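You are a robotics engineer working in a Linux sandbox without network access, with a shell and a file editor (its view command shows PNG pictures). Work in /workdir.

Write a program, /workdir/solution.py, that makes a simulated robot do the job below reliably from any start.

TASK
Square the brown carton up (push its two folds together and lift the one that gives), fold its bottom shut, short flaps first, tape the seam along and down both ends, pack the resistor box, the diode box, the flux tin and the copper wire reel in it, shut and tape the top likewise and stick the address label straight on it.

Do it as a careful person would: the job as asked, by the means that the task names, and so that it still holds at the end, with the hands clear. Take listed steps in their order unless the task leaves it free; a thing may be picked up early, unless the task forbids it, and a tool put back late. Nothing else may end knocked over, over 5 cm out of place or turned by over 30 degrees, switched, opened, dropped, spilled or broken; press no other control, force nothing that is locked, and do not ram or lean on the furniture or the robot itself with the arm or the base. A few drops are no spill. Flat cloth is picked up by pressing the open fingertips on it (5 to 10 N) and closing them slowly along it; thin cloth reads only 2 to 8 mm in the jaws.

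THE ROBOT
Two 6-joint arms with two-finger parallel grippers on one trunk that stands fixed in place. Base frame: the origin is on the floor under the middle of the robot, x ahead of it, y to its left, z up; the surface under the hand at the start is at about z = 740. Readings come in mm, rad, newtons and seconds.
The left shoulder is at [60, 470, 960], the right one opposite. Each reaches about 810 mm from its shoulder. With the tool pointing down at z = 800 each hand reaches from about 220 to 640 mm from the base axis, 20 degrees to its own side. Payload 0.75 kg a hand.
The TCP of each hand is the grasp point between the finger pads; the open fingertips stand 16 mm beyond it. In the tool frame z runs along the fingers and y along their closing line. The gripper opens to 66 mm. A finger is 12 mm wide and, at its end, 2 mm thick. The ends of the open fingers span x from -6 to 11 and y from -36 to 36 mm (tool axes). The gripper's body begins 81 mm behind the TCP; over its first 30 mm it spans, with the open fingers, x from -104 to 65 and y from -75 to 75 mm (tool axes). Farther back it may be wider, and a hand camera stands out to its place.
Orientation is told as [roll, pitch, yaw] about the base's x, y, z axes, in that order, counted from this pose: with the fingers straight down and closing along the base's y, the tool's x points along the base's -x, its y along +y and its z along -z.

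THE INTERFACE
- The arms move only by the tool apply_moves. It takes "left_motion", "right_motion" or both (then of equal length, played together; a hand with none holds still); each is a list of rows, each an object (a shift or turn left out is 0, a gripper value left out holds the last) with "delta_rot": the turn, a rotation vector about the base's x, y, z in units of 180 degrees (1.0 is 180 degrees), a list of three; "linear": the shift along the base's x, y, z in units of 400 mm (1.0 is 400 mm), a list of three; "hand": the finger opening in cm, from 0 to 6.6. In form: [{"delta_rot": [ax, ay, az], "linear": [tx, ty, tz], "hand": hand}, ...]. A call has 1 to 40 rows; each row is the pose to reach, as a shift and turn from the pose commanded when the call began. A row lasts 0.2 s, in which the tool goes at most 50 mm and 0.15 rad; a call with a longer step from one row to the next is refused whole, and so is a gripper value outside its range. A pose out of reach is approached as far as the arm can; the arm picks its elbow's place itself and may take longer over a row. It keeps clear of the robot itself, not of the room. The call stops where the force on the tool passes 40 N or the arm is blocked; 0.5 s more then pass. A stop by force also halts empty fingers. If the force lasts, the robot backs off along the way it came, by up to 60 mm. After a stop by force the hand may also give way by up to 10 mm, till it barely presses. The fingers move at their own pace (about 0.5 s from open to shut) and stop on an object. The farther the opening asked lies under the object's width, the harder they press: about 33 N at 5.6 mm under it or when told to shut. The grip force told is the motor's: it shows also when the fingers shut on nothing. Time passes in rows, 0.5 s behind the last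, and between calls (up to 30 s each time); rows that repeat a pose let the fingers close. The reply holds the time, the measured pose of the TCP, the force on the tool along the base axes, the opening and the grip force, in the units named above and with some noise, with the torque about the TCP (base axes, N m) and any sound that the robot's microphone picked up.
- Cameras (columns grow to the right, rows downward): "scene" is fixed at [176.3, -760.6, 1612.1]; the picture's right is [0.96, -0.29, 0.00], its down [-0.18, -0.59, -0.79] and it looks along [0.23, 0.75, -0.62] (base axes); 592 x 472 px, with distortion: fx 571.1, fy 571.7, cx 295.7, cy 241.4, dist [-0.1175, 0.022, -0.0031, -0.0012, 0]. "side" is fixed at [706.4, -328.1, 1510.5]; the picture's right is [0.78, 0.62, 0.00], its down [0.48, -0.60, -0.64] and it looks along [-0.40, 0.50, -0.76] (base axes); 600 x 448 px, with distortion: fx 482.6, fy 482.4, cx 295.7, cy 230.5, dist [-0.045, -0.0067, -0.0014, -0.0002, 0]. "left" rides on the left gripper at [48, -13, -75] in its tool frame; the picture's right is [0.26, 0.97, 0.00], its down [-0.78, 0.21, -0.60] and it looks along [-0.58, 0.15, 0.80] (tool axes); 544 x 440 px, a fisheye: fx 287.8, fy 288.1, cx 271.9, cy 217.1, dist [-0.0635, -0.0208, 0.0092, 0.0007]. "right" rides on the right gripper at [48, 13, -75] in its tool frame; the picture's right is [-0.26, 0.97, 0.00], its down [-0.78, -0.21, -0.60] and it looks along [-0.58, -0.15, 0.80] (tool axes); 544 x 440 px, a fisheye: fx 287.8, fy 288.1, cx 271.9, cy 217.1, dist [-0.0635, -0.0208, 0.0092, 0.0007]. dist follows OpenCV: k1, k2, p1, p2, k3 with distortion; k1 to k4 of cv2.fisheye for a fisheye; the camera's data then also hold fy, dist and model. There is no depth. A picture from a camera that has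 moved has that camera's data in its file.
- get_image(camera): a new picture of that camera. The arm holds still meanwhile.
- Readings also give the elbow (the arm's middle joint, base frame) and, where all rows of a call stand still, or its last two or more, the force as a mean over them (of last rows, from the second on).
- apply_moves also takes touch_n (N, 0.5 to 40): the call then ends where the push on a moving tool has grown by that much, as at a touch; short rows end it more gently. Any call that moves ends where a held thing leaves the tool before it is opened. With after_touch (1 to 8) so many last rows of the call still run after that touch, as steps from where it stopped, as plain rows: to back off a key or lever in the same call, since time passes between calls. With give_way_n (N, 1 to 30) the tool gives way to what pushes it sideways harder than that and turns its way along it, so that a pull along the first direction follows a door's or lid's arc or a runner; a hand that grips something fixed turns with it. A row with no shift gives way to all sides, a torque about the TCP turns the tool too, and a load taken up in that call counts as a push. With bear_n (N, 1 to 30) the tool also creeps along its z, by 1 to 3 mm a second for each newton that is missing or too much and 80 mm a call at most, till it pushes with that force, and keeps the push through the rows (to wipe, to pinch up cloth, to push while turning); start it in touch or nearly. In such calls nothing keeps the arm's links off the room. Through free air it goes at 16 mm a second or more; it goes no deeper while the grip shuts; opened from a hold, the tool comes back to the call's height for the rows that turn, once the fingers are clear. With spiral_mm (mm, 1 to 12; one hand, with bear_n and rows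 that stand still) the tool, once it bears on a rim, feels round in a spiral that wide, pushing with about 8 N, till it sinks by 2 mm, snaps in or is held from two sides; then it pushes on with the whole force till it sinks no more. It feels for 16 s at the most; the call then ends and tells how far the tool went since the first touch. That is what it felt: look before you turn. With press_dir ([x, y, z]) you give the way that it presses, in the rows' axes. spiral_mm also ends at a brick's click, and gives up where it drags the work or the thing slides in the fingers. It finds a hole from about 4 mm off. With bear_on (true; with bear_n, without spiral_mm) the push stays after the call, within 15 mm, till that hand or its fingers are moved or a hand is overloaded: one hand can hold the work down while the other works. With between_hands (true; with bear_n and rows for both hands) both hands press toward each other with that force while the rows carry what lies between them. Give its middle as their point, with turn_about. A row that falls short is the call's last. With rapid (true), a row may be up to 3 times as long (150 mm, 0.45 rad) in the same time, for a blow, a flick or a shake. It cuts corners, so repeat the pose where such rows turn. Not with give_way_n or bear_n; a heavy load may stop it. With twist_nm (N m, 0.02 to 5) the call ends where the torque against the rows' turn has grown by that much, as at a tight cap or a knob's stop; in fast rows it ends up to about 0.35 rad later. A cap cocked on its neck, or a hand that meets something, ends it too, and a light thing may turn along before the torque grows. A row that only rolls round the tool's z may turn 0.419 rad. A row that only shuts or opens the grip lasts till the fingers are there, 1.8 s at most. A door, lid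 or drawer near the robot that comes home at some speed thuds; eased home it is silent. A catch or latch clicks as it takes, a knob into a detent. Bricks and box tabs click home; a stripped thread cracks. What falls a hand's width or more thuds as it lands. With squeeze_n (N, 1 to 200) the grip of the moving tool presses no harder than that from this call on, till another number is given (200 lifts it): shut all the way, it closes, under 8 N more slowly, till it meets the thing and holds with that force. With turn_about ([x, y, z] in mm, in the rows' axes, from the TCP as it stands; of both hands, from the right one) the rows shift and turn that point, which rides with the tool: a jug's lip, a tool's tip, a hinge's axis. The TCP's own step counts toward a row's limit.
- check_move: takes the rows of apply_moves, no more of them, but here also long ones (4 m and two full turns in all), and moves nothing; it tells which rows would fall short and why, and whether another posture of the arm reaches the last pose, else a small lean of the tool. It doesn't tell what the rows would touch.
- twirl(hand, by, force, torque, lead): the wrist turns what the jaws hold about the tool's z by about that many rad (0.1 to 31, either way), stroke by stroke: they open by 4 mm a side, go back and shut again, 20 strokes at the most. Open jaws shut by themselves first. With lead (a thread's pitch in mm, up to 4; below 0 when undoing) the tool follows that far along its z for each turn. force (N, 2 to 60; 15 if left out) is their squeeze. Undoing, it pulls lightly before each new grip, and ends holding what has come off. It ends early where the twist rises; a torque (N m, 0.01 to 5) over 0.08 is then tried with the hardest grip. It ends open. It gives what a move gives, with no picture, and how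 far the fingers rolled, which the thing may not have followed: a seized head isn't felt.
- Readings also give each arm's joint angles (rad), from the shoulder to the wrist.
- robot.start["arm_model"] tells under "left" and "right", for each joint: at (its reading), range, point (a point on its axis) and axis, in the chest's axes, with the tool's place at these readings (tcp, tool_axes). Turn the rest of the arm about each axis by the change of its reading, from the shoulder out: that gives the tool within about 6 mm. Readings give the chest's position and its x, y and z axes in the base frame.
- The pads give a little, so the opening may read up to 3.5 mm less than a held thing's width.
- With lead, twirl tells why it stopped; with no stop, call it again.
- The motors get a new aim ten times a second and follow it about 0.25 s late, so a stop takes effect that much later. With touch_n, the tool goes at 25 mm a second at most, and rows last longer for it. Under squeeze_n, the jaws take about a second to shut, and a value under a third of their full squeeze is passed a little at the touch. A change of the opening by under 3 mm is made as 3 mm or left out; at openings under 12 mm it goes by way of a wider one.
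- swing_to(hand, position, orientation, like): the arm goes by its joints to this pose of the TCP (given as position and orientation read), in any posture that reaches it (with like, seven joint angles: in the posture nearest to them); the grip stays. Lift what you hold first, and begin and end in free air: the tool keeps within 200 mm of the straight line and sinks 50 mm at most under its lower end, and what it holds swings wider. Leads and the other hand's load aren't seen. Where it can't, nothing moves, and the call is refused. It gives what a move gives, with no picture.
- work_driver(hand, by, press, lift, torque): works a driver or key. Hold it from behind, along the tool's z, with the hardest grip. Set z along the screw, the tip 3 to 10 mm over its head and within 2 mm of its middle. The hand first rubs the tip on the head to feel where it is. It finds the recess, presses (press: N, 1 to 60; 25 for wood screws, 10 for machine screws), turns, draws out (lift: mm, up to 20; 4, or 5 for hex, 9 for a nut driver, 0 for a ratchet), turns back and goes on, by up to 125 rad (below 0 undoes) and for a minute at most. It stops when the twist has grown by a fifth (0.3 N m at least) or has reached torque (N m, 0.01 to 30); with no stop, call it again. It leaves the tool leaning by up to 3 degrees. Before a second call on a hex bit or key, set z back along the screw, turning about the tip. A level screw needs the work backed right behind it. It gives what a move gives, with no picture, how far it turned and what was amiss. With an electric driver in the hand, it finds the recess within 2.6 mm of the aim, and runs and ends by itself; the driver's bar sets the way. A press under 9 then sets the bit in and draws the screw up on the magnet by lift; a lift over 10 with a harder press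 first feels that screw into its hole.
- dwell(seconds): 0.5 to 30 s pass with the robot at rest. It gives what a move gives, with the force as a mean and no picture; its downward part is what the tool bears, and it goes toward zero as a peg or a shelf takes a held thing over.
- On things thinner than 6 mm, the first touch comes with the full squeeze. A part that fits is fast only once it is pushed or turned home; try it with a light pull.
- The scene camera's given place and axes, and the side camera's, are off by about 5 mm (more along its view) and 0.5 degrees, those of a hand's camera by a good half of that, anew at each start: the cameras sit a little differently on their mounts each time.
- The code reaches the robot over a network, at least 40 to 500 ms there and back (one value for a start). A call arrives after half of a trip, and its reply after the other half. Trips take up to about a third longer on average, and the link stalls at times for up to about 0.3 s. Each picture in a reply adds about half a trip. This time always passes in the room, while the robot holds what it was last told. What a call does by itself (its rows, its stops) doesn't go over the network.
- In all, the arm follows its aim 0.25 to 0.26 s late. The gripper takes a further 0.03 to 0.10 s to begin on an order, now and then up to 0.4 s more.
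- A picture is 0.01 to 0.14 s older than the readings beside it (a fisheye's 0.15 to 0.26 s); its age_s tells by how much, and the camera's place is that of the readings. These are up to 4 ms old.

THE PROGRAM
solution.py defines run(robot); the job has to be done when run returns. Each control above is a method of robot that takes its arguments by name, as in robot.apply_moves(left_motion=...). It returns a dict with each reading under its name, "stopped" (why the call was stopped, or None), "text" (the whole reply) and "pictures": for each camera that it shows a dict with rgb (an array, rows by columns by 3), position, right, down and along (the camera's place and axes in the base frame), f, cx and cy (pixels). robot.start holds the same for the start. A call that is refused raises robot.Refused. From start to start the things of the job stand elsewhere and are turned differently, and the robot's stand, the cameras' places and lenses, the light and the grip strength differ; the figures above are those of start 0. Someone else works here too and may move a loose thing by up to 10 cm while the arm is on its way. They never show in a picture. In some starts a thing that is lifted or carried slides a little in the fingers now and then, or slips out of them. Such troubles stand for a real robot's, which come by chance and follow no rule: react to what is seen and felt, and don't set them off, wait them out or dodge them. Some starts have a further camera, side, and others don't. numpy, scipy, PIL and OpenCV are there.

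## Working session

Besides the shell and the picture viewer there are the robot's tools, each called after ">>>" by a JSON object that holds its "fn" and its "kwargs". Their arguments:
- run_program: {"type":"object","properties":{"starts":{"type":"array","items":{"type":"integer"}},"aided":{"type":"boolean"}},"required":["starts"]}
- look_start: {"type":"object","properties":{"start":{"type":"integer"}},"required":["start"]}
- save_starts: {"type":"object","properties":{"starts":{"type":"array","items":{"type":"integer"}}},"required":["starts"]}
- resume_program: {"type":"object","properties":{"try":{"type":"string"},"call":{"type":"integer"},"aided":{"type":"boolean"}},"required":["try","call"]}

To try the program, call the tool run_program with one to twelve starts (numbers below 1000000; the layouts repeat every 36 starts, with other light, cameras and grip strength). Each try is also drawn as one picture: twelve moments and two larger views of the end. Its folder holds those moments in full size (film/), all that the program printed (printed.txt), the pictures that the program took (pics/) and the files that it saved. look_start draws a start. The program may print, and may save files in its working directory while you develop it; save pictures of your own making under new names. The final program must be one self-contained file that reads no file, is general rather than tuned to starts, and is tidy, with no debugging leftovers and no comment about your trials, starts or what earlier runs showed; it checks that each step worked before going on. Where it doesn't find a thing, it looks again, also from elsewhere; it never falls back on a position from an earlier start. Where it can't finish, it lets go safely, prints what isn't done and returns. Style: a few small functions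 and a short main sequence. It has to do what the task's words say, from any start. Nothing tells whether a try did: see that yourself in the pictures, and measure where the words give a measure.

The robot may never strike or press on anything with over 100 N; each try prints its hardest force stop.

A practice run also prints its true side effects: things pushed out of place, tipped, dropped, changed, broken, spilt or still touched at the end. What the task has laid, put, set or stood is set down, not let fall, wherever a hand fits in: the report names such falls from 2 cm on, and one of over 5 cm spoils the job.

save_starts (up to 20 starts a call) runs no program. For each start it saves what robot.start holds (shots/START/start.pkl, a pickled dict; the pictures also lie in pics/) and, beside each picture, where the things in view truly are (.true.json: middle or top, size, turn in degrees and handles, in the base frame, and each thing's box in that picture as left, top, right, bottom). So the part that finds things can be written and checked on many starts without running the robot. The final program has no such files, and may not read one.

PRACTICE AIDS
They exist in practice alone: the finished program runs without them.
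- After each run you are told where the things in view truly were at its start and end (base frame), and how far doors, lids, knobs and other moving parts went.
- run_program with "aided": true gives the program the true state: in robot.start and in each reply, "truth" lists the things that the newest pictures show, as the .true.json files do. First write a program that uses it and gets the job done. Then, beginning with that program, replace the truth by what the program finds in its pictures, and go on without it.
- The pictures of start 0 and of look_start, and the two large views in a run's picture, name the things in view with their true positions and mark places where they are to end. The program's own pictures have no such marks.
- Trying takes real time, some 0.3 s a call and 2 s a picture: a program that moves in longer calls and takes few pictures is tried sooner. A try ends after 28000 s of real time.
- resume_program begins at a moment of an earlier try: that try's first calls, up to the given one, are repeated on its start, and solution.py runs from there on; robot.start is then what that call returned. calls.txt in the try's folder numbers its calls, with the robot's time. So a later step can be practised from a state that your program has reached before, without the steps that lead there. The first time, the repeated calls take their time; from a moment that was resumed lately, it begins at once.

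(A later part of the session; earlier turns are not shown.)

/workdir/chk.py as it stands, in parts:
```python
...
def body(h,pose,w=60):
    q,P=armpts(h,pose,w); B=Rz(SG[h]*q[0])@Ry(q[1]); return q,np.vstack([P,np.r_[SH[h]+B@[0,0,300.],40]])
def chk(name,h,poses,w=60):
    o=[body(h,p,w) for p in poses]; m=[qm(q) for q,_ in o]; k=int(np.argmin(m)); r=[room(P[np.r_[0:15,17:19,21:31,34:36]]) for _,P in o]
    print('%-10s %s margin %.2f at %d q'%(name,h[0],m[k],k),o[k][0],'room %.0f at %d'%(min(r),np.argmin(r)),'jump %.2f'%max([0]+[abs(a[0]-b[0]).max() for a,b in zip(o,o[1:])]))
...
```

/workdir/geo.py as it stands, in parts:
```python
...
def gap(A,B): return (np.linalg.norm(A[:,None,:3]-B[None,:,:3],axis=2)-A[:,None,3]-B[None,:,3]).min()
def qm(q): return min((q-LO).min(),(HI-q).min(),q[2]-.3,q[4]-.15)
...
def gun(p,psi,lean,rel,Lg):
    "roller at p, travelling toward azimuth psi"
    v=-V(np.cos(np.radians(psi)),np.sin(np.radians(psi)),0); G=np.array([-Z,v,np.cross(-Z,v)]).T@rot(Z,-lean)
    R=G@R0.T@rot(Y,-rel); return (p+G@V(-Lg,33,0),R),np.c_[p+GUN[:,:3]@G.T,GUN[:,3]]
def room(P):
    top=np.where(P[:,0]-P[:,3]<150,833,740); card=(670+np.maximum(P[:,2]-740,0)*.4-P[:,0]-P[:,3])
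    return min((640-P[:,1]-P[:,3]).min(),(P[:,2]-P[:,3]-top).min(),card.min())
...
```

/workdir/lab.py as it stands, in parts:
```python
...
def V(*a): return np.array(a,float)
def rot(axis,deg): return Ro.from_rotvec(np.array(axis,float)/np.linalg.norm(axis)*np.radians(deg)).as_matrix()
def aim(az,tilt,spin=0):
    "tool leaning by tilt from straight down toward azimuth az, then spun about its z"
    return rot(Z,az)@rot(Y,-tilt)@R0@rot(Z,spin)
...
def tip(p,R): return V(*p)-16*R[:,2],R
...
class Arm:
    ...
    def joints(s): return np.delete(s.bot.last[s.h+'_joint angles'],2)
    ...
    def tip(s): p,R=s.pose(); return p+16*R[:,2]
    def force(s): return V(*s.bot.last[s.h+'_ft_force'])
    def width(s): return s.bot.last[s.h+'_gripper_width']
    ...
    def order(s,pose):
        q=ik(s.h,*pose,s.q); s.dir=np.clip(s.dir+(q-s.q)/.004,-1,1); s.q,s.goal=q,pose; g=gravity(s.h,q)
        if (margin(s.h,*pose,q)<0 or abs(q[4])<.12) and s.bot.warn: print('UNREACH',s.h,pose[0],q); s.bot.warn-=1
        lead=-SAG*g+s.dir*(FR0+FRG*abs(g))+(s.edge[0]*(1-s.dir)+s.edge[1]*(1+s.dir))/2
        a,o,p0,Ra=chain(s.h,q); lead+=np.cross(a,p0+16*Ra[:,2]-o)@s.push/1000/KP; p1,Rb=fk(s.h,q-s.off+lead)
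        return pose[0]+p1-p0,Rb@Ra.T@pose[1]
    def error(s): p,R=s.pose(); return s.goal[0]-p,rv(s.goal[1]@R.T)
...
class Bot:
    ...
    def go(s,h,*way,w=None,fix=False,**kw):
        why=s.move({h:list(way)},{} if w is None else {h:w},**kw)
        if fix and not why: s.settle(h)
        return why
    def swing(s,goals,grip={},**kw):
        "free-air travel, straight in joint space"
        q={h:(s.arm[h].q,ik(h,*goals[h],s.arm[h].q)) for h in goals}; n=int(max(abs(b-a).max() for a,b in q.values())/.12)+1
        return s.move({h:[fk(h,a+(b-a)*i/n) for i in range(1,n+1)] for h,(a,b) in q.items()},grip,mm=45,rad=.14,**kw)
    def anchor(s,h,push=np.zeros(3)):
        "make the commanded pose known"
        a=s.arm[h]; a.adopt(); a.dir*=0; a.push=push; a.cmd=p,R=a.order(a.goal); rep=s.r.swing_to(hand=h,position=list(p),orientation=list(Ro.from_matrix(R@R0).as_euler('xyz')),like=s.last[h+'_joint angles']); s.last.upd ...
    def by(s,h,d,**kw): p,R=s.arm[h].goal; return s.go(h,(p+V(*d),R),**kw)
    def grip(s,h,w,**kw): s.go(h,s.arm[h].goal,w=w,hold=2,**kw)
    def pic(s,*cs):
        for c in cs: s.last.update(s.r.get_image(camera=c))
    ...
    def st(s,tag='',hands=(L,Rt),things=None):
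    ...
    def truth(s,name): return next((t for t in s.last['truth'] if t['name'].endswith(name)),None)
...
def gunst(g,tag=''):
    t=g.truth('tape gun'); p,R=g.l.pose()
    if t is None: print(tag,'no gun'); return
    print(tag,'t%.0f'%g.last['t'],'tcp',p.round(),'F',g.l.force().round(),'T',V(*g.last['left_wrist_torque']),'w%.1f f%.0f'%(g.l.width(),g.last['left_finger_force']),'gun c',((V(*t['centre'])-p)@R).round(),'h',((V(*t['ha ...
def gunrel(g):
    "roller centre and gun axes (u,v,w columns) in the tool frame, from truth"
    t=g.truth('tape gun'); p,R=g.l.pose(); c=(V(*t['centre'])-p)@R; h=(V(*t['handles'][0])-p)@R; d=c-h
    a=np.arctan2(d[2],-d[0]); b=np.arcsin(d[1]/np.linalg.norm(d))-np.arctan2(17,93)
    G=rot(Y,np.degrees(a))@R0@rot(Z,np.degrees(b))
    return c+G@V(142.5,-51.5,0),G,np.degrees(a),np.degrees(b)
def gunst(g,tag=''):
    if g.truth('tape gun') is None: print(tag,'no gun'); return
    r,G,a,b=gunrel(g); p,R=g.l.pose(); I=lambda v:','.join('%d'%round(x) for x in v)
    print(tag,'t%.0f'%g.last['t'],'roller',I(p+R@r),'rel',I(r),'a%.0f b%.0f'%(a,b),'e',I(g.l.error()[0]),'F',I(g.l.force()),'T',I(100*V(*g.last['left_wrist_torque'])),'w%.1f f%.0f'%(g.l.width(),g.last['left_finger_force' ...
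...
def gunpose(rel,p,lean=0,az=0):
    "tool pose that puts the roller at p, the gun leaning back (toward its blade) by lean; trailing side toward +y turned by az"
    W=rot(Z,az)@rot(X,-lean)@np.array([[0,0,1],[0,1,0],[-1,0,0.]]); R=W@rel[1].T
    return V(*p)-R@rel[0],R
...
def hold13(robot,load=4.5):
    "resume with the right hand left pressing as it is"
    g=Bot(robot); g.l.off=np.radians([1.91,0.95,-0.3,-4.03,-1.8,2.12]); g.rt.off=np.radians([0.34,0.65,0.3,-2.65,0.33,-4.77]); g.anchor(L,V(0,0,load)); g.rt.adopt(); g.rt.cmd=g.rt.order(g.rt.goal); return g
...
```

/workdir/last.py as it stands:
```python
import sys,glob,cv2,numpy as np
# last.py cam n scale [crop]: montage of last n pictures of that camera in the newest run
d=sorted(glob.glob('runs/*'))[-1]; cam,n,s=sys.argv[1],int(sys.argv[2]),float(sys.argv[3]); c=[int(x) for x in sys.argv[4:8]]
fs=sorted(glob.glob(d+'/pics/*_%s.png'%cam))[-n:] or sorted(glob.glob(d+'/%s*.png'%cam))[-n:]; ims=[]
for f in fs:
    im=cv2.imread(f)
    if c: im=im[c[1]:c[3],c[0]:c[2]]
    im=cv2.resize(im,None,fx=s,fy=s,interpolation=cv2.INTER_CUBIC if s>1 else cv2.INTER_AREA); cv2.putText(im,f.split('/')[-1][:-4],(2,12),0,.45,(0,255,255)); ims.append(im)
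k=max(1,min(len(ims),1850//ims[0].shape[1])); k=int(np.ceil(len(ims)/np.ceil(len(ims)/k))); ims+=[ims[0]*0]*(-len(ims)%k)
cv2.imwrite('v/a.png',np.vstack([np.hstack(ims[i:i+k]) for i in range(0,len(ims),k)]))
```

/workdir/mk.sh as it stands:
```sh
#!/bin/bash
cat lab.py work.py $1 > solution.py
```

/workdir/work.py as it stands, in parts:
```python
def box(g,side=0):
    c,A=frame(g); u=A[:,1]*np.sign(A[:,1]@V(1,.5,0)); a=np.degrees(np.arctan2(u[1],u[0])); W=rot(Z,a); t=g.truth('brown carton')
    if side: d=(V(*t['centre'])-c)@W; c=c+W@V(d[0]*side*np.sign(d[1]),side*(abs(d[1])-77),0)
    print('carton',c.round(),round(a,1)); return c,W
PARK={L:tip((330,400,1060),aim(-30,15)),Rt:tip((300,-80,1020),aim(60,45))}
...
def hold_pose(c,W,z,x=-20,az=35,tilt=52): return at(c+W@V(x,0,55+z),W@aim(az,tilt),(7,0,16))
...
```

```bash
cd /workdir && head -22 $(ls -d runs/*|tail -1)/printed.txt | cut -c1-200
```

```text
grip t89 |l 279,202,903 e0,0,-1 F-1,-5,0 w4 | [carton 378,222,744 y-96.0 t2] bb-5 lw84@393,327,820 rw84@368,105,821
up t98 |l 362,270,981 e1,0,0 F5,-2,0 w2 | [carton 391,121,871 y28.0 t87] bb-2 lw81@266,142,874 rw81@465,245,876
set t99 |l 364,269,968 e-1,0,-4 F4,1,18 w2 | [carton 393,117,866 y27.0 t90] bt-1 lw81@268,139,866 rw81@468,240,866
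carton [378. 193. 866.] 26.8
a0 t108 |r 252,184,970 e0,2,1 F-2,-12,-2 w0 | [carton 393,117,866 y27.0 t90] bt-1 lw81@268,139,866 rw81@467,240,866
a15 t109 |r 259,193,971 e7,0,0 F-4,-12,-2 w0 | [carton 393,117,866 y27.0 t90] bt-1 lb9 lw81@268,139,866 rw81@468,240,866
a55 t111 |r 287,210,955 e10,-2,-5 F-7,-13,2 w0 | [carton 401,120,866 y27.0 t90] bt-1 fb-1 lb45 lw85@272,140,866 rw85@471,242,866
a92 t114 |r 310,215,926 e-1,-1,-10 F0,4,5 w0 | [carton 407,122,866 y27.0 t90] bt-1 fb-1 lb85 lw87@275,141,866 rw87@474,243,866
off t120 |r 255,186,1035 e1,2,-4 F1,4,-1 w0 | [carton 407,122,866 y27.0 t90] bt-1 fb-1 lb47 lw87@275,141,866 rw87@475,243,866
vice t130 |r 388,110,961 e-2,1,1 F0,-2,3 w2 | [carton 408,124,866 y27.0 t90] fb1 ft1 lb47 lw88@276,143,866 rw88@475,245,866
a0 t140 |l 504,204,972 e-2,-2,-1 F6,-2,1 w0 | [carton 408,126,866 y27.0 t90] lb47 lw88@275,144,866 rb3 rw88@474,246,866
a15 t141 |l 492,200,971 e-3,-5,-1 F9,-2,1 w0 | [carton 407,126,866 y27.0 t90] lb47 lw88@275,144,866 rb12 rw88@473,247,866
a55 t143 |l 463,184,958 e-4,-5,-7 F7,-2,4 w0 | [carton 406,127,866 y28.0 t90] lb47 lw92@269,141,866 rb40 rw92@467,246,866
a92 t145 |l 447,174,918 e-1,0,-2 F1,0,6 w0 | [carton 406,127,866 y28.0 t90] lb47 lw92@269,141,866 rb84 rw92@467,245,866
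off t152 |l 499,200,1030 e0,1,1 F-6,3,-3 w0 | [carton 406,127,866 y28.0 t90] lb47 lw92@269,142,866 rb46 rw92@467,246,866
carton [368. 194. 866.] 27.7
STOP stopped in row 2 (left hand): the held thing left the tool; the commanded pose is now the measured one
shut t159 |l 475,228,887 e-1,0,0 F1,0,1 w10 | [carton 406,127,867 y27.0 t90] lb47 lw93@268,144,867 rb162 rw93@468,244,866
rest t171 |l 467,221,1016 e-1,0,-3 F-1,0,-4 w66 | [carton 406,127,867 y27.0 t90] lb47 lw91@270,145,867 rb94 rw91@470,245,867
carton [370. 195. 866.] 26.6
STOP stopped in row 1 (left hand): the held thing left the tool; the commanded pose is now the measured one
shut t186 |l 285,127,886 e-1,0,0 F0,2,1 w11 | [carton 403,132,867 y29.0 t90] lb163 lw88@270,147,866 rb94
```

```bash
cd /workdir
cat > t1.py <<'EOF'
from chk import *
def gun2(p,psi,lean,rel,Lg=232):
    (t,R),P=gun(p,psi,lean,rel,Lg); return (t-8*R[:,2],R),P
for cx,cy,ax in ((370,195,27),(350,195,27),(350,195,20),(370,195,35)):
  for rel in (115,125,135,150,165):
    psi=ax+180; d=V(np.cos(np.radians(psi)),np.sin(np.radians(psi)),0); o=[]
    for top in (921,850):
        c=V(cx,cy,top); m=[];r=[];E=[]
        for s,z,l in ((-145,-50,22),(-125,15,20),(-60,11,10),(0,11,0),(114,11,-35),(110,-60,-48)):
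            pose,Gp=gun2(c+s*d+z*Z,psi,l,rel); q,A=body(L,pose,22); m.append(qm(q)); r.append(room(np.vstack([A[np.r_[0:15,17:19,21:31,34:36]],Gp]))); E.append(np.vstack([A,Gp]))
        W=rot(Z,ax); cc=c-55*Z
        g1=gap(np.vstack(E[:3]),body(Rt,hold_pose(cc,W,0))[1]); g2=gap(np.vstack(E[-2:]),body(Rt,hold_pose(cc,W,0,x=0,az=70,tilt=62))[1])
        o.append('m%.2f@%d r%.0f@%d g%.0f,%.0f'%(min(m),np.argmin(m),min(r),np.argmin(r),g1,g2))
    print(cx,cy,ax,rel,*o)
EOF
python3 t1.py
```

```text
370 195 27 115 m-0.10@0 r110@0 g47,15 m-0.10@0 r39@5 g47,15
370 195 27 125 m-0.10@0 r85@4 g47,15 m0.42@1 r39@5 g47,15
370 195 27 135 m0.32@1 r56@4 g47,15 m0.58@0 r39@5 g47,15
370 195 27 150 m0.71@0 r19@4 g47,15 m0.58@3 r36@4 g47,15
370 195 27 165 m0.48@4 r-5@4 g47,15 m0.52@4 r23@4 g47,15
350 195 27 115 m-0.10@0 r110@5 g47,15 m0.27@1 r39@5 g47,15
350 195 27 125 m0.00@1 r88@4 g47,15 m0.58@1 r39@5 g47,15
350 195 27 135 m0.53@1 r59@4 g47,15 m0.66@0 r39@5 g47,15
350 195 27 150 m0.71@3 r23@4 g47,15 m0.56@3 r39@5 g47,15
350 195 27 165 m0.57@4 r-3@4 g47,15 m0.58@3 r25@4 g47,15
350 195 20 115 m-0.10@1 r81@4 g47,15 m-0.10@0 r39@5 g47,15
350 195 20 125 m-0.10@0 r50@4 g47,15 m0.29@1 r39@5 g47,15
350 195 20 135 m0.12@1 r22@4 g47,15 m0.52@0 r30@4 g47,15
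350 195 20 150 m0.65@0 r-15@4 g47,15 m0.61@0 r-0@4 g47,15
350 195 20 165 m0.42@4 r-41@4 g47,15 m0.45@5 r-16@4 g47,15
370 195 35 115 m-0.10@1 r110@5 g47,15 m0.45@1 r39@5 g47,15
370 195 35 125 m0.33@1 r110@3 g47,15 m0.66@0 r39@5 g47,15
370 195 35 135 m0.67@1 r98@3 g47,15 m0.66@3 r39@5 g47,15
370 195 35 150 m0.59@3 r63@4 g47,15 m0.42@3 r39@5 g47,15
370 195 35 165 m0.42@3 r38@4 g47,15 m0.40@3 r39@5 g47,15
```

```bash
cd /workdir && cat >> work.py <<'EOF'
def take(g,x0=358,y0=532,tilt=74):
    R=aim(0,0); g.swing({L:tip((x0,y0-20,930),R)},{L:45})
    g.go(L,tip((x0,y0,790),R),fix=True); g.go(L,tip((x0,y0,752),R),mm=10,fix=True)
    g.grip(L,0); g.l.push=V(0,0,3); c=V(596,y0,740); d=V(x0,y0,768)-c
    g.go(L,*[(c+rot(Y,a)@d,aim(0,t)) for a,t in ((10,0),(20,5),(30,10),(40,15),(50,20),(60,20),(68,20))],mm=15); g.l.push=V(0,0,4.5)
    g.go(L,(V(480,500,1100),aim(-15,20)),(V(440,400,1190),aim(-55,35)),(V(440,400,1200),aim(-55,tilt)),mm=20,hold=2); g.go(L,(V(470,380,1190),aim(-63,50)),mm=20,fix=True); g.pic('side'); gunst(g,'taken')
def gunsay(g,tag,c,W,pic=True):
    txt=[x for x in g.last['text'].split('\n') if 'heard' in x.lower()]
    if pic: g.pic('side')
    r,G,a,b=gunrel(g); p,R=g.l.pose(); t=g.truth('brown carton'); I=lambda v:','.join('%d'%round(x) for x in v)
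    print(tag,I((p+R@r-c)@W),'a%.0f b%.0f'%(a,b),'e',I(g.l.error()[0]@W),'F',I(g.l.force()@W),'T%.2f'%(V(*g.last['left_wrist_torque'])@W)[1],I(t['centre']) if t else '',t and t['yaw'],*txt)
def tape(g,c,W,part=9):
    az=np.degrees(np.arctan2(W[1,0],W[0,0])); rel=gunrel(g); top=c+55*Z; say=lambda t:gunsay(g,t,top,W)
    P=lambda x,z,lean:gunpose(rel,top+W@V(x,0,z),lean,az-90)
    g.go(L,P(165,30,22),P(150,-50,22),mm=20,fix=True); say('pre'); rel=gunrel(g)
    for x,z in ((125,-50),(98,-48),(98,-20),(98,4)): g.go(L,P(x,z,22),mm=4,hold=2); say((x,z))
    g.go(L,P(130,4,22),P(125,25,20),P(108,22,18),mm=6,hold=1); say('corner'); g.go(L,P(108,11,18),mm=3); g.l.push=V(0,0,-4.5); g.go(L,P(108,11,18),hold=4); say('down')
    g.go(L,P(45,11,12),mm=5,hold=1); say('laid')
    g.rt.push=V(0,0,0); g.by(Rt,(0,0,30)); g.go(Rt,hold_pose(c+W@V(0,-130,0),W,60,az=60,tilt=60)); say('free')
    g.go(L,P(0,11,0),P(-50,11,-15),mm=6); say('mid'); g.go(L,P(-108,11,-35),mm=6,hold=1); say('end')
    H=lambda z:hold_pose(c+W@V(0,-35,0),W,z,x=10,az=60,tilt=60)
    g.go(Rt,H(30),fix=True); g.go(Rt,H(2),mm=6); g.rt.push=V(0,0,-16); g.go(Rt,H(-3),hold=3); g.st('held',(Rt,))
    g.l.push=V(0,0,4.5); g.go(L,P(-110,20,-40),P(-135,20,-48),P(-138,-5,-48),mm=6,fix=True); say('round')
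    for x,z in ((-125,-5),(-105,-5),(-105,-30),(-105,-55)): g.go(L,P(x,z,-48),mm=4,hold=2); say((x,z))
    g.go(L,P(-112,-55,-28),mm=4,rad=.05,hold=2); say('cut'); g.go(L,P(-150,-50,-35),mm=5,hold=1); say('off'); g.go(L,P(-170,40,-35),mm=8,hold=1); say('up')
EOF
cat > e24.py <<'EOF'
def run(robot):
    g=hold13(robot,0); g.rt.push=V(0,0,-14); g.rt.dir[:]=0; g.pic('side'); c,W=box(g); g.rt.cmd=g.rt.order(hold_pose(c,W,-3))
    take(g); tape(g,c,W)
    g.go(L,(V(470,380,1190),aim(-63,50))); g.rt.push=V(0,0,0); g.by(Rt,(0,-30,60)); g.swing({Rt:PARK[Rt]}); g.pic('side')
EOF
./mk.sh e24.py; tail -1 runs/056_start13/calls.txt
```

```text
137 234.8 s get_image
```

```bash
cd /workdir && cat > e24.py <<'EOF'
def run(robot):
    g=hold13(robot,0); g.anchor(Rt,V(0,0,-14)); g.by(Rt,(0,0,-8),hold=2); g.pic('side'); c,W=box(g); g.st('held',(Rt,))
    take(g); tape(g,c,W)
    g.go(L,(V(470,380,1190),aim(-63,50))); g.rt.push=V(0,0,0); g.by(Rt,(0,-30,60)); g.swing({Rt:PARK[Rt]}); g.pic('side')
EOF
./mk.sh e24.py
```

```text
(no output)
```

>>> {"fn": "resume_program", "kwargs": {"try": "056_start13", "call": 137, "aided": true}}

```text
start 13: the program ran to its end; ended at 360 s after 74 calls; force stops 0; side effects: pc carton back is still touched; pc gun is still touched; picture: runs/057_start13/film.png
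truly, at the start (base frame, mm): resistor box middle [296.0, 14.0, 755.0], turned 74.0 degrees; brown carton inside top [395.0, 345.0, 818.0], turned -90.0 degrees; diode box middle [450.0, 29.0, 754.0], turned 63.0 degrees; flux tin middle [406.0, -80.0, 753.0], turned -90.0 degrees; copper wire reel middle [320.0, -96.0, 756.0], turned -90.0 degrees; address label middle [545.0, -25.0, 815.0], turned -90.0 degrees; brown carton left bottom flap middle [355.0, 380.0, 748.0], turned to 0.0 degrees (shut 90.0, open 0.0); brown carton front bottom flap middle [351.0, 345.0, 742.0], turned to 0.0 degrees (shut 90.0, open 0.0); brown carton left wall middle [440.0, 380.0, 748.0], turned to 2.0 degrees (shut 90.0, open 0.0); brown carton back bottom flap middle [351.0, 195.0, 751.0], turned to 0.0 degrees (shut 90.0, open 0.0); brown carton right bottom flap middle [355.0, 160.0, 744.0], turned to -0.0 degrees (shut 90.0, open 0.0); red tape gun middle [443.0, 550.0, 769.0], turned 0.0 degrees; brown carton left top flap middle [525.0, 380.0, 748.0], turned to 0.0 degrees (shut 90.0, open 0.0); black banana plug middle [329.0, -191.0, 746.0], turned 90.0 degrees; brown carton front top flap middle [529.0, 345.0, 742.0], turned to 0.0 degrees (shut 90.0, open 0.0); brown carton back wall middle [440.0, 195.0, 751.0], turned to 178.0 degrees (shut 90.0, open 0.0)
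truly, at the end (base frame, mm): brown carton middle [334.0, 119.0, 867.0], turned 93.0 degrees; resistor box middle [286.0, -49.0, 755.0], turned 102.0 degrees; brown carton inside top [255.0, 114.0, 908.0], turned 93.0 degrees; diode box middle [450.0, 29.0, 754.0], turned 63.0 degrees; flux tin middle [406.0, -80.0, 753.0], turned -90.0 degrees; copper wire reel middle [323.0, -110.0, 756.0], turned -89.0 degrees; address label middle [545.0, -25.0, 815.0], turned -90.0 degrees; red tape gun middle [468.0, 404.0, 1082.0], turned 115.0 degrees; brown carton left bottom flap middle [260.0, 42.0, 907.0], turned to 94.5 degrees (shut 90.0, open 0.0); brown carton left wall middle [264.0, 4.0, 863.0], turned to 89.0 degrees (shut 90.0, open 0.0); brown carton front bottom flap middle [300.0, 117.0, 939.0], turned to 53.4 degrees (shut 90.0, open 0.0); brown carton back bottom flap middle [207.0, 114.0, 936.0], turned to 50.8 degrees (shut 90.0, open 0.0); brown carton left top flap middle [268.0, 4.0, 779.0], turned to 0.9 degrees (shut 90.0, open 0.0); brown carton back wall middle [181.0, 112.0, 859.0], turned to 91.0 degrees (shut 90.0, open 0.0); black banana plug middle [329.0, -191.0, 746.0], turned 90.0 degrees; brown carton right bottom flap middle [251.0, 189.0, 907.0], turned to 94.5 degrees (shut 90.0, open 0.0)
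truly, parts that move: brown carton left bottom flap turns from 90 (shut) to 0 (open) degrees: 0 at the start, 0 to 163.5 on the way, 94.5 at the end; brown carton front bottom flap turns from 90 (shut) to 0 (open) degrees: 0 at the start, -1.6 to 90.5 on the way, 53.4 at the end; brown carton left wall turns from 90 (shut) to 0 (open) degrees: 2 at the start, 2 to 93.5 on the way, 89 at the end; brown carton back bottom flap turns from 90 (shut) to 0 (open) degrees: 0 at the start, -5.1 to 90.4 on the way, 50.8 at the end; brown carton right bottom flap turns from 90 (shut) to 0 (open) degrees: -0 at the start, -0 to 162.7 on the way, 94.5 at the end; brown carton left top flap turns from 90 (shut) to 0 (open) degrees: 0 at the start, 0 to 0.9 on the way, 0.9 at the end; brown carton front top flap turns from 90 (shut) to 0 (open) degrees: 0 at the start, -2.2 to 5.7 on the way, 1.4 at the end; brown carton back wall turns from 90 (shut) to 0 (open) degrees: 178 at the start, 86.5 to 178 on the way, 91 at the end
carton [362. 196. 866.] 31.8
held t238 |r 345,189,924 e0,2,-8 F2,5,21 w62 | [carton 400,129,866 y32.0 t90] bb90 fb90 ft1 lb95 lw87@267,137,866 rb94 rw87@457,255,866
taken t263 roller 438,358,944 rel 186,-38,161 a141 b1 e 0,1,0 F -6,-1,-9 T -7,0,6 w21.8 f22
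pre 152,0,-51 a140 b0 e -1,-1,0 F -6,3,-6 T-0.15 400,129,866 32.0
(125, -50) 129,4,-53 a141 b1 e -1,-1,2 F 9,-4,-2 T-0.03 400,129,866 32.0
(98, -48) 126,6,-60 a140 b5 e -4,-3,-1 F 11,-5,-2 T-0.61 400,129,866 32.0
(98, -20) 125,4,-32 a141 b5 e -4,-2,-2 F 4,0,-7 T-0.71 400,129,866 32.0
(98, 4) 123,5,-4 a141 b5 e -2,-3,-6 F -5,3,-8 T-0.60 400,129,866 32.0
corner 121,6,13 a141 b4 e -1,-1,1 F 9,-4,0 T0.02 400,129,866 32.0
TEXT heard: rip
down 125,12,-6 a140 b3 e -2,-5,9 F 8,-3,0 T-0.52 400,129,866 32.0 heard: rip
laid 128,31,-24 a144 b15 e -12,-5,16 F 11,-4,-2 T-1.14 400,129,866 32.0
free 61,22,-16 a141 b4 e -5,-3,16 F 6,-4,-2 T-0.11 372,94,866 46.0
mid 19,21,4 a142 b9 e -10,-1,12 F 6,-5,1 T-0.94 336,50,895 37.0
end -15,37,60 a149 b17 e -8,3,3 F 10,5,-3 T-1.01 331,44,904 38.0
held t321 |r 392,166,907 e-4,9,17 F7,6,18 w62 | [carton 342,126,867 y99.0 t92] bb44 fb74 lb94 lw92@284,0,864 rb109 rw92@249,221,863
round -118,82,5 a159 b3 e -1,0,-1 F -2,-3,1 T-0.63 342,125,866 99.0
(-125, -5) -115,82,-1 a159 b2 e 1,0,-2 F -5,-5,1 T0.00 342,125,866 99.0
(-105, -5) -96,80,1 a160 b1 e 2,1,-3 F -6,-4,2 T0.02 342,125,866 99.0
(-105, -30) -88,91,0 a165 b5 e 5,3,-11 F -7,-3,10 T-0.51 343,126,867 98.0
(-105, -55) -151,149,-50 a177 b-5 e -1,1,-1 F -2,1,1 T0.19 340,125,866 94.0
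cut -155,156,-35 a178 b-4 e 4,0,3 F -3,-4,-2 T0.22 340,125,866 94.0
off -182,131,-41 a171 b-2 e 2,-1,-5 F 3,4,-6 T0.46 340,125,866 94.0
up -194,122,47 a168 b-2 e 3,-1,-3 F 4,4,-8 T0.37 339,125,866 94.0
```

```bash
cd /workdir && head -8 $(ls -d runs/*|tail -1)/printed.txt | cut -c1-200; python3 last.py side 24 0.9 130 20 460 290
```

```text
carton [362. 196. 866.] 31.8
held t238 |r 345,189,924 e0,2,-8 F2,5,21 w62 | [carton 400,129,866 y32.0 t90] bb90 fb90 ft1 lb95 lw87@267,137,866 rb94 rw87@457,255,866
taken t263 roller 438,358,944 rel 186,-38,161 a141 b1 e 0,1,0 F -6,-1,-9 T -7,0,6 w21.8 f22
pre 152,0,-51 a140 b0 e -1,-1,0 F -6,3,-6 T-0.15 400,129,866 32.0
(125, -50) 129,4,-53 a141 b1 e -1,-1,2 F 9,-4,-2 T-0.03 400,129,866 32.0
(98, -48) 126,6,-60 a140 b5 e -4,-3,-1 F 11,-5,-2 T-0.61 400,129,866 32.0
(98, -20) 125,4,-32 a141 b5 e -4,-2,-2 F 4,0,-7 T-0.71 400,129,866 32.0
(98, 4) 123,5,-4 a141 b5 e -2,-3,-6 F -5,3,-8 T-0.60 400,129,866 32.0
```

View /workdir/v/a.png

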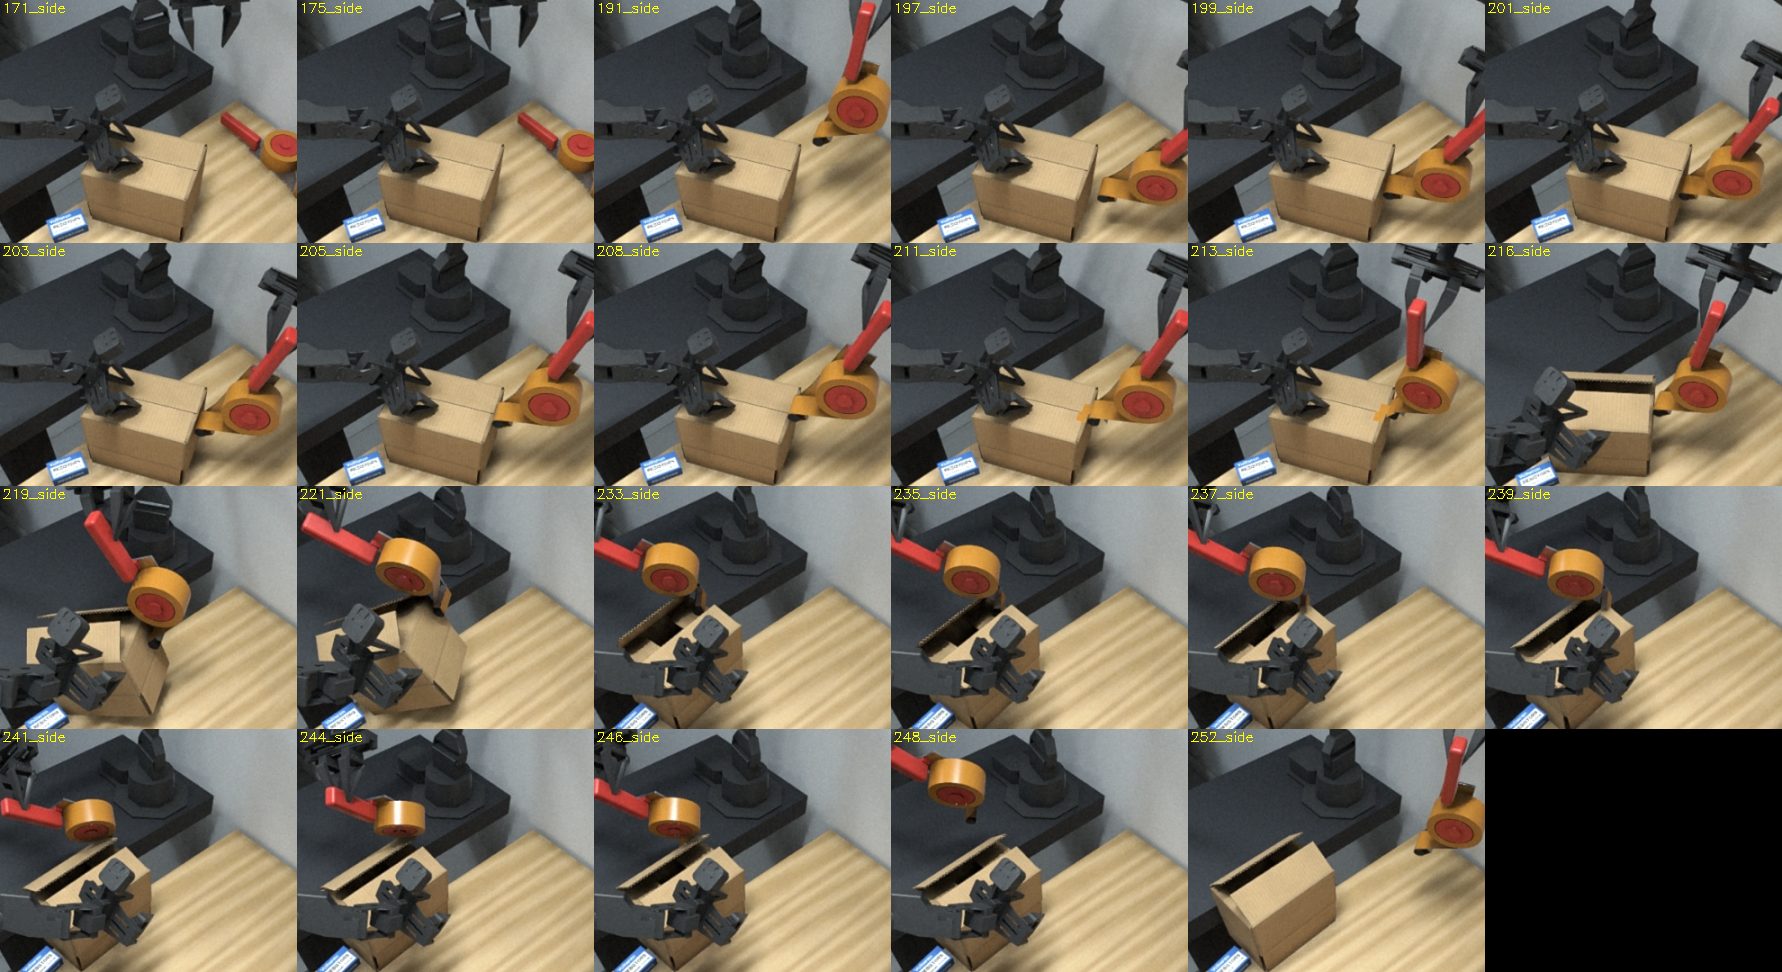

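```bash
cd /workdir && cat > e24.py <<'EOF'
def run(robot):
    g=hold13(robot,0); g.anchor(Rt,V(0,0,-14)); g.by(Rt,(0,0,-8),hold=2); g.pic('side'); c,W=box(g)
    take(g,x0=370,tilt=58); g.told.add('heard: rip')
    az=np.degrees(np.arctan2(W[1,0],W[0,0])); rel=gunrel(g); top=c+55*Z; say=lambda t:gunsay(g,t,top,W)
    P=lambda x,z,lean:gunpose(rel,top+W@V(x,0,z),lean,az-90)
    g.go(L,P(160,25,16),P(150,-45,18),mm=20,fix=True); say('pre'); rel=gunrel(g); print(g.l.joints())
    for x in (110,100,90,82,74,66):
        g.go(L,P(x,-48,18),P(x,-38,18),mm=4,hold=2); heard='rip' in g.last['text']; say((x,round(g.l.width(),1)))
        if heard: break
    x-=4
    for z in (-20,-5,5,12): g.go(L,P(x,z,18),mm=4,hold=1); say((x,z))
    g.l.push=V(0,0,-4.5); g.go(L,P(x,11,18),hold=3); say('down'); g.go(L,P(40,11,5),mm=4,hold=1); say('laid')
EOF
sed -i 's/aim(-63,50)),mm=20/aim(-63,tilt-24)),mm=20/' work.py; ./mk.sh e24.py
```

```text
(no output)
```

>>> {"fn": "resume_program", "kwargs": {"try": "056_start13", "call": 137, "aided": true}}

```text
start 13: the program ran to its end; ended at 290 s after 35 calls; force stops 0; side effects: pc carton back bottom is still touched; pc carton front bottom is still touched; pc gun is still touched; picture: runs/058_start13/film.png
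truly, at the start (base frame, mm): resistor box middle [296.0, 14.0, 755.0], turned 74.0 degrees; brown carton inside top [395.0, 345.0, 818.0], turned -90.0 degrees; diode box middle [450.0, 29.0, 754.0], turned 63.0 degrees; flux tin middle [406.0, -80.0, 753.0], turned -90.0 degrees; copper wire reel middle [320.0, -96.0, 756.0], turned -90.0 degrees; address label middle [545.0, -25.0, 815.0], turned -90.0 degrees; brown carton left bottom flap middle [355.0, 380.0, 748.0], turned to 0.0 degrees (shut 90.0, open 0.0); brown carton front bottom flap middle [351.0, 345.0, 742.0], turned to 0.0 degrees (shut 90.0, open 0.0); brown carton left wall middle [440.0, 380.0, 748.0], turned to 2.0 degrees (shut 90.0, open 0.0); brown carton back bottom flap middle [351.0, 195.0, 751.0], turned to 0.0 degrees (shut 90.0, open 0.0); brown carton right bottom flap middle [355.0, 160.0, 744.0], turned to -0.0 degrees (shut 90.0, open 0.0); red tape gun middle [443.0, 550.0, 769.0], turned 0.0 degrees; brown carton left top flap middle [525.0, 380.0, 748.0], turned to 0.0 degrees (shut 90.0, open 0.0); black banana plug middle [329.0, -191.0, 746.0], turned 90.0 degrees; brown carton front top flap middle [529.0, 345.0, 742.0], turned to 0.0 degrees (shut 90.0, open 0.0); brown carton back wall middle [440.0, 195.0, 751.0], turned to 178.0 degrees (shut 90.0, open 0.0)
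truly, at the end (base frame, mm): brown carton middle [394.0, 129.0, 866.0], turned 34.0 degrees; resistor box middle [296.0, 14.0, 755.0], turned 74.0 degrees; brown carton inside top [352.0, 193.0, 911.0], turned 34.0 degrees; diode box middle [450.0, 29.0, 754.0], turned 63.0 degrees; flux tin middle [406.0, -80.0, 753.0], turned -90.0 degrees; copper wire reel middle [320.0, -96.0, 756.0], turned -90.0 degrees; address label middle [545.0, -25.0, 815.0], turned -90.0 degrees; brown carton front bottom flap middle [373.0, 161.0, 917.0], turned to 90.5 degrees (shut 90.0, open 0.0); brown carton back bottom flap middle [335.0, 229.0, 917.0], turned to 90.4 degrees (shut 90.0, open 0.0); brown carton left bottom flap middle [293.0, 153.0, 910.0], turned to 95.1 degrees (shut 90.0, open 0.0); brown carton right bottom flap middle [415.0, 237.0, 910.0], turned to 94.1 degrees (shut 90.0, open 0.0); brown carton back wall middle [314.0, 261.0, 866.0], turned to 92.3 degrees (shut 90.0, open 0.0); brown carton left wall middle [261.0, 133.0, 866.0], turned to 87.7 degrees (shut 90.0, open 0.0); red tape gun middle [481.0, 279.0, 1057.0], turned 37.0 degrees; brown carton right wall middle [447.0, 257.0, 866.0], turned to 87.7 degrees (shut 90.0, open 0.0); brown carton front top flap middle [394.0, 130.0, 778.0], turned to 0.6 degrees (shut 90.0, open 0.0)
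truly, parts that move: brown carton left bottom flap turns from 90 (shut) to 0 (open) degrees: 0 at the start, 0 to 95.1 on the way, 95.1 at the end; brown carton front bottom flap turns from 90 (shut) to 0 (open) degrees: 0 at the start, 0 to 90.5 on the way, 90.5 at the end; brown carton left wall turns from 90 (shut) to 0 (open) degrees: 2 at the start, 2 to 87.7 on the way, 87.7 at the end; brown carton back bottom flap turns from 90 (shut) to 0 (open) degrees: 0 at the start, 0 to 90.4 on the way, 90.4 at the end; brown carton right bottom flap turns from 90 (shut) to 0 (open) degrees: -0 at the start, -0 to 94.1 on the way, 94.1 at the end; brown carton left top flap turns from 90 (shut) to 0 (open) degrees: 0 at the start, 0 to 0 on the way, 0 at the end; brown carton front top flap turns from 90 (shut) to 0 (open) degrees: 0 at the start, 0 to 1 on the way, 0.6 at the end; brown carton back wall turns from 90 (shut) to 0 (open) degrees: 178 at the start, 92.3 to 178 on the way, 92.3 at the end
carton [362. 196. 866.] 31.8
taken t264 roller 443,342,958 rel 111,-41,205 a120 b0 e 0,0,0 F -6,0,-10 T -5,4,2 w21.8 f22
UNREACH left [ 567.56  345.72 1162.99] [ 0.03  0.73  0.2   0.64  2.01 -0.59]
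UNREACH left [ 583.82  340.01 1158.49] [ 0.04  0.76  0.2   0.65  2.   -0.56]
UNREACH left [ 583.25  339.66 1140.05] [ 0.04  0.78  0.2   0.65  1.99 -0.57]
TEXT left hand out of reach, approached as far as the arm can: row 6 (row 6: the arm is stretched; short by 9.0 mm and 0.017 rad)
STOP left hand out of reach, approached as far as the arm can: row 6 (row 6: the arm is stretched; short by 9.0 mm and 0.017 rad)
pre 158,24,33 a120 b0 e 4,-4,-9 F -2,2,-4 T0.02 400,129,866 32.0
[-0.    0.66  0.23  0.68  2.04 -0.64]
(110, 22.0) 125,6,-48 a119 b3 e -4,-3,5 F -4,5,-9 T-0.69 400,129,866 32.0
(106, -20) 124,7,-33 a120 b4 e -4,-3,7 F -5,6,-9 T-0.68 400,129,866 32.0
(106, -5) 125,7,-17 a119 b4 e -5,-3,5 F -6,6,-10 T-0.63 400,129,866 32.0
(106, 5) 124,6,-7 a120 b4 e -5,-3,5 F -6,5,-10 T-0.70 400,129,866 32.0
(106, 12) 119,4,2 a119 b4 e -2,-1,5 F -8,7,-10 T-0.23 400,129,866 32.0
down 125,9,-5 a120 b4 e -5,-2,10 F 7,-3,1 T-0.53 400,129,866 32.0 heard: rip
laid 118,12,-13 a119 b12 e -17,-5,15 F 13,-5,-1 T-1.60 394,129,866 34.0
```

```bash
cd /workdir && python3 last.py side 10 1.4 240 60 500 290
```

```text
(no output)
```

View /workdir/v/a.png

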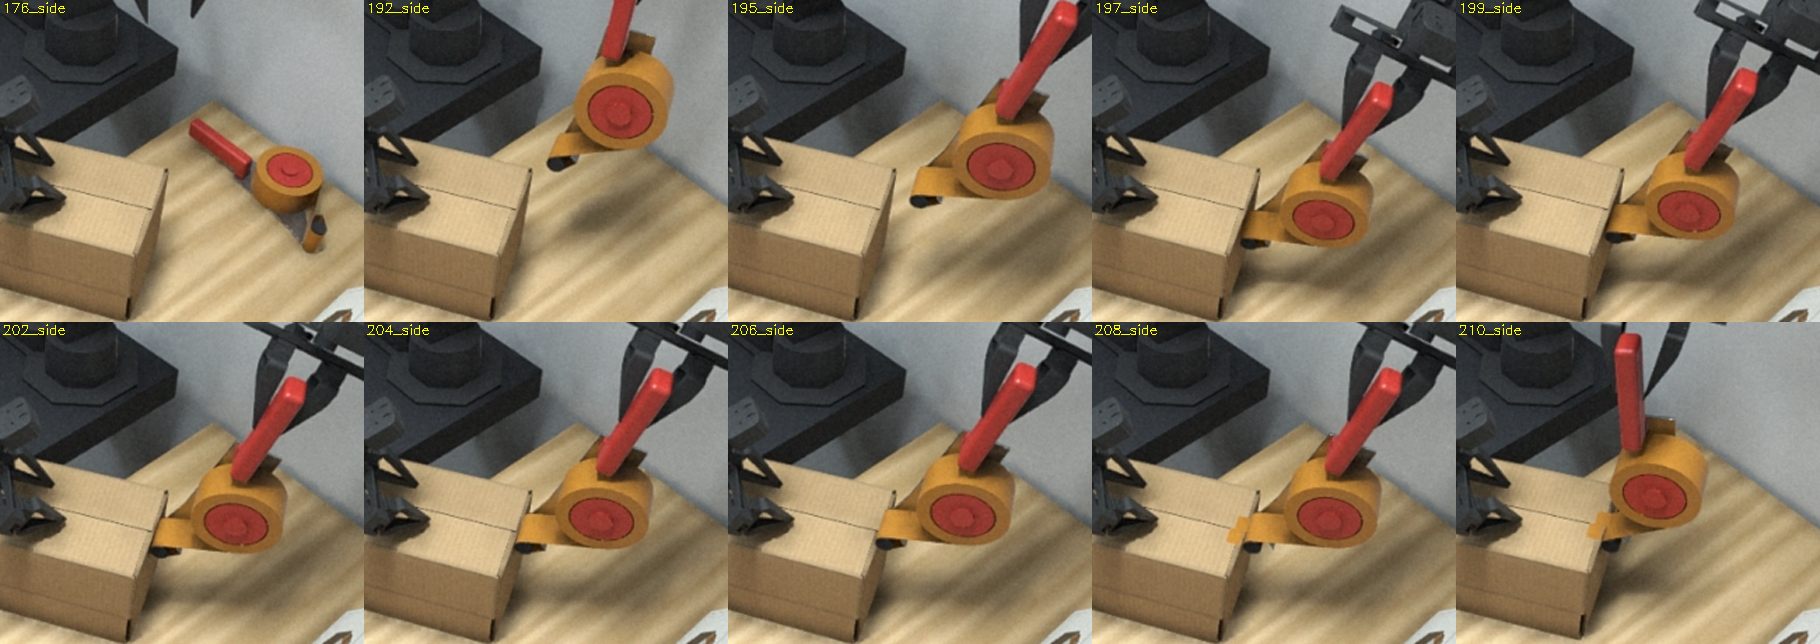

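```bash
cd /workdir && cat > e24.py <<'EOF'
def run(robot):
    g=hold13(robot); g.pic('side'); c,W=box(g); g.told.add('heard: rip')
    az=np.degrees(np.arctan2(W[1,0],W[0,0])); rel=gunrel(g); top=c+55*Z; say=lambda t:gunsay(g,t,top,W)
    P=lambda x,z,lean:gunpose(rel,top+W@V(x,0,z),lean,az-90)
    g.go(L,P(140,20,8),P(140,-45,17),mm=20,fix=True); say('pre'); rel=gunrel(g); print(g.l.joints())
    for x in (110,103,96,89,82,75,68):
        g.go(L,P(x,-44,17),P(x,-38,17),mm=4,hold=2); heard='heard' in g.last['text']; say((x,round(g.l.width(),1)))
        if heard: break
    x-=4
    for z in (-25,-10,5,12,18,24): g.go(L,P(x,z,17),mm=4,hold=1); say((x,z))
    g.l.push=V(0,0,-4.5); g.go(L,P(x-5,11,17),hold=3); say('down'); g.go(L,P(30,11,5),mm=4,hold=1); say('laid')
EOF
./mk.sh e24.py; grep -n get_image runs/058_start13/calls.txt | head
```

```text
3:3 1.9 s get_image
45:45 63.7 s get_image
60:60 99.4 s get_image
137:137 234.8 s get_image
141:141 238.2 s get_image
155:155 263.8 s get_image
158:158 266.9 s get_image
160:160 273.4 s get_image
162:162 275.6 s get_image
164:164 277.5 s get_image
```

>>> {"fn": "resume_program", "kwargs": {"try": "058_start13", "call": 155, "aided": true}}

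```text
start 13: the program ran to its end; ended at 298 s after 29 calls; force stops 0; side effects: pc carton back bottom is still touched; pc carton front bottom is still touched; pc gun is still touched; picture: runs/059_start13/film.png
truly, at the start (base frame, mm): resistor box middle [296.0, 14.0, 755.0], turned 74.0 degrees; brown carton inside top [395.0, 345.0, 818.0], turned -90.0 degrees; diode box middle [450.0, 29.0, 754.0], turned 63.0 degrees; flux tin middle [406.0, -80.0, 753.0], turned -90.0 degrees; copper wire reel middle [320.0, -96.0, 756.0], turned -90.0 degrees; address label middle [545.0, -25.0, 815.0], turned -90.0 degrees; brown carton left bottom flap middle [355.0, 380.0, 748.0], turned to 0.0 degrees (shut 90.0, open 0.0); brown carton front bottom flap middle [351.0, 345.0, 742.0], turned to 0.0 degrees (shut 90.0, open 0.0); brown carton left wall middle [440.0, 380.0, 748.0], turned to 2.0 degrees (shut 90.0, open 0.0); brown carton back bottom flap middle [351.0, 195.0, 751.0], turned to 0.0 degrees (shut 90.0, open 0.0); brown carton right bottom flap middle [355.0, 160.0, 744.0], turned to -0.0 degrees (shut 90.0, open 0.0); red tape gun middle [443.0, 550.0, 769.0], turned 0.0 degrees; brown carton left top flap middle [525.0, 380.0, 748.0], turned to 0.0 degrees (shut 90.0, open 0.0); black banana plug middle [329.0, -191.0, 746.0], turned 90.0 degrees; brown carton front top flap middle [529.0, 345.0, 742.0], turned to 0.0 degrees (shut 90.0, open 0.0); brown carton back wall middle [440.0, 195.0, 751.0], turned to 178.0 degrees (shut 90.0, open 0.0)
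truly, at the end (base frame, mm): brown carton middle [400.0, 129.0, 866.0], turned 32.0 degrees; resistor box middle [296.0, 14.0, 755.0], turned 74.0 degrees; brown carton inside top [359.0, 194.0, 911.0], turned 32.0 degrees; diode box middle [450.0, 29.0, 754.0], turned 63.0 degrees; flux tin middle [406.0, -80.0, 753.0], turned -90.0 degrees; copper wire reel middle [320.0, -96.0, 756.0], turned -90.0 degrees; address label middle [545.0, -25.0, 815.0], turned -90.0 degrees; brown carton front bottom flap middle [380.0, 162.0, 917.0], turned to 90.5 degrees (shut 90.0, open 0.0); brown carton left bottom flap middle [300.0, 156.0, 910.0], turned to 95.1 degrees (shut 90.0, open 0.0); brown carton back bottom flap middle [344.0, 230.0, 917.0], turned to 90.5 degrees (shut 90.0, open 0.0); brown carton right bottom flap middle [424.0, 236.0, 910.0], turned to 94.1 degrees (shut 90.0, open 0.0); brown carton left wall middle [267.0, 137.0, 866.0], turned to 87.7 degrees (shut 90.0, open 0.0); brown carton back wall middle [324.0, 263.0, 866.0], turned to 92.3 degrees (shut 90.0, open 0.0); red tape gun middle [442.0, 243.0, 1065.0], turned -129.0 degrees; brown carton right wall middle [457.0, 255.0, 866.0], turned to 87.7 degrees (shut 90.0, open 0.0); brown carton left top flap middle [267.0, 137.0, 781.0], turned to 0.0 degrees (shut 90.0, open 0.0)
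truly, parts that move: brown carton left bottom flap turns from 90 (shut) to 0 (open) degrees: 0 at the start, 0 to 95.1 on the way, 95.1 at the end; brown carton front bottom flap turns from 90 (shut) to 0 (open) degrees: 0 at the start, 0 to 90.5 on the way, 90.5 at the end; brown carton left wall turns from 90 (shut) to 0 (open) degrees: 2 at the start, 2 to 87.7 on the way, 87.7 at the end; brown carton back bottom flap turns from 90 (shut) to 0 (open) degrees: 0 at the start, 0 to 90.5 on the way, 90.5 at the end; brown carton right bottom flap turns from 90 (shut) to 0 (open) degrees: -0 at the start, -0 to 94.1 on the way, 94.1 at the end; brown carton left top flap turns from 90 (shut) to 0 (open) degrees: 0 at the start, 0 to 0 on the way, 0 at the end; brown carton front top flap turns from 90 (shut) to 0 (open) degrees: 0 at the start, 0 to 1 on the way, 1 at the end; brown carton back wall turns from 90 (shut) to 0 (open) degrees: 178 at the start, 92.3 to 178 on the way, 92.3 at the end
carton [362. 196. 866.] 31.8
pre 139,2,-46 a123 b1 e 0,1,1 F -9,5,-9 T-0.18 400,129,866 32.0
[ 0.    0.51  0.86  0.71  1.67 -0.84]
(110, 22.0) 124,-1,-46 a123 b3 e -4,-1,2 F 3,1,-7 T-0.53 400,129,866 32.0
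(103, 22.1) 126,-3,-47 a122 b4 e -5,-1,1 F 1,2,-7 T-0.68 400,129,866 32.0
(96, 22.7) 124,-6,-49 a121 b6 e -5,-2,1 F 0,0,-8 T-0.67 400,129,866 32.0
(89, 22.9) 126,-7,-53 a121 b7 e -7,-2,1 F 1,2,-8 T-0.86 400,129,866 32.0 heard: rip
(85, -25) 125,-6,-39 a121 b7 e -8,-4,0 F 5,0,-8 T-1.16 400,129,866 32.0 heard: rip
(85, -10) 125,-4,-25 a122 b7 e -8,-3,1 F -2,5,-10 T-1.23 400,129,866 32.0
(85, 5) 125,-4,-11 a122 b7 e -8,-3,2 F -2,5,-10 T-1.27 400,129,866 32.0 heard: rip
(85, 12) 120,-6,1 a121 b7 e -6,-3,-2 F -3,4,-7 T-0.93 400,129,866 32.0 heard: rip
(85, 18) 96,-6,10 a122 b4 e -1,0,1 F -8,5,-10 T-0.13 400,129,866 32.0
(85, 24) 97,-7,17 a121 b4 e 0,0,0 F -8,5,-10 T-0.15 400,129,866 32.0
down 75,-5,8 a121 b1 e 0,-2,3 F 8,-5,5 T0.44 400,129,866 32.0 heard: rip
TEXT heard: rip, rip, rip
laid 26,-9,8 a120 b0 e 0,-2,2 F 5,-4,6 T0.35 400,129,866 32.0 heard: rip, rip, rip
```

```bash
cd /workdir && python3 last.py side 8 1.8 240 100 450 290
```

```text
(no output)
```

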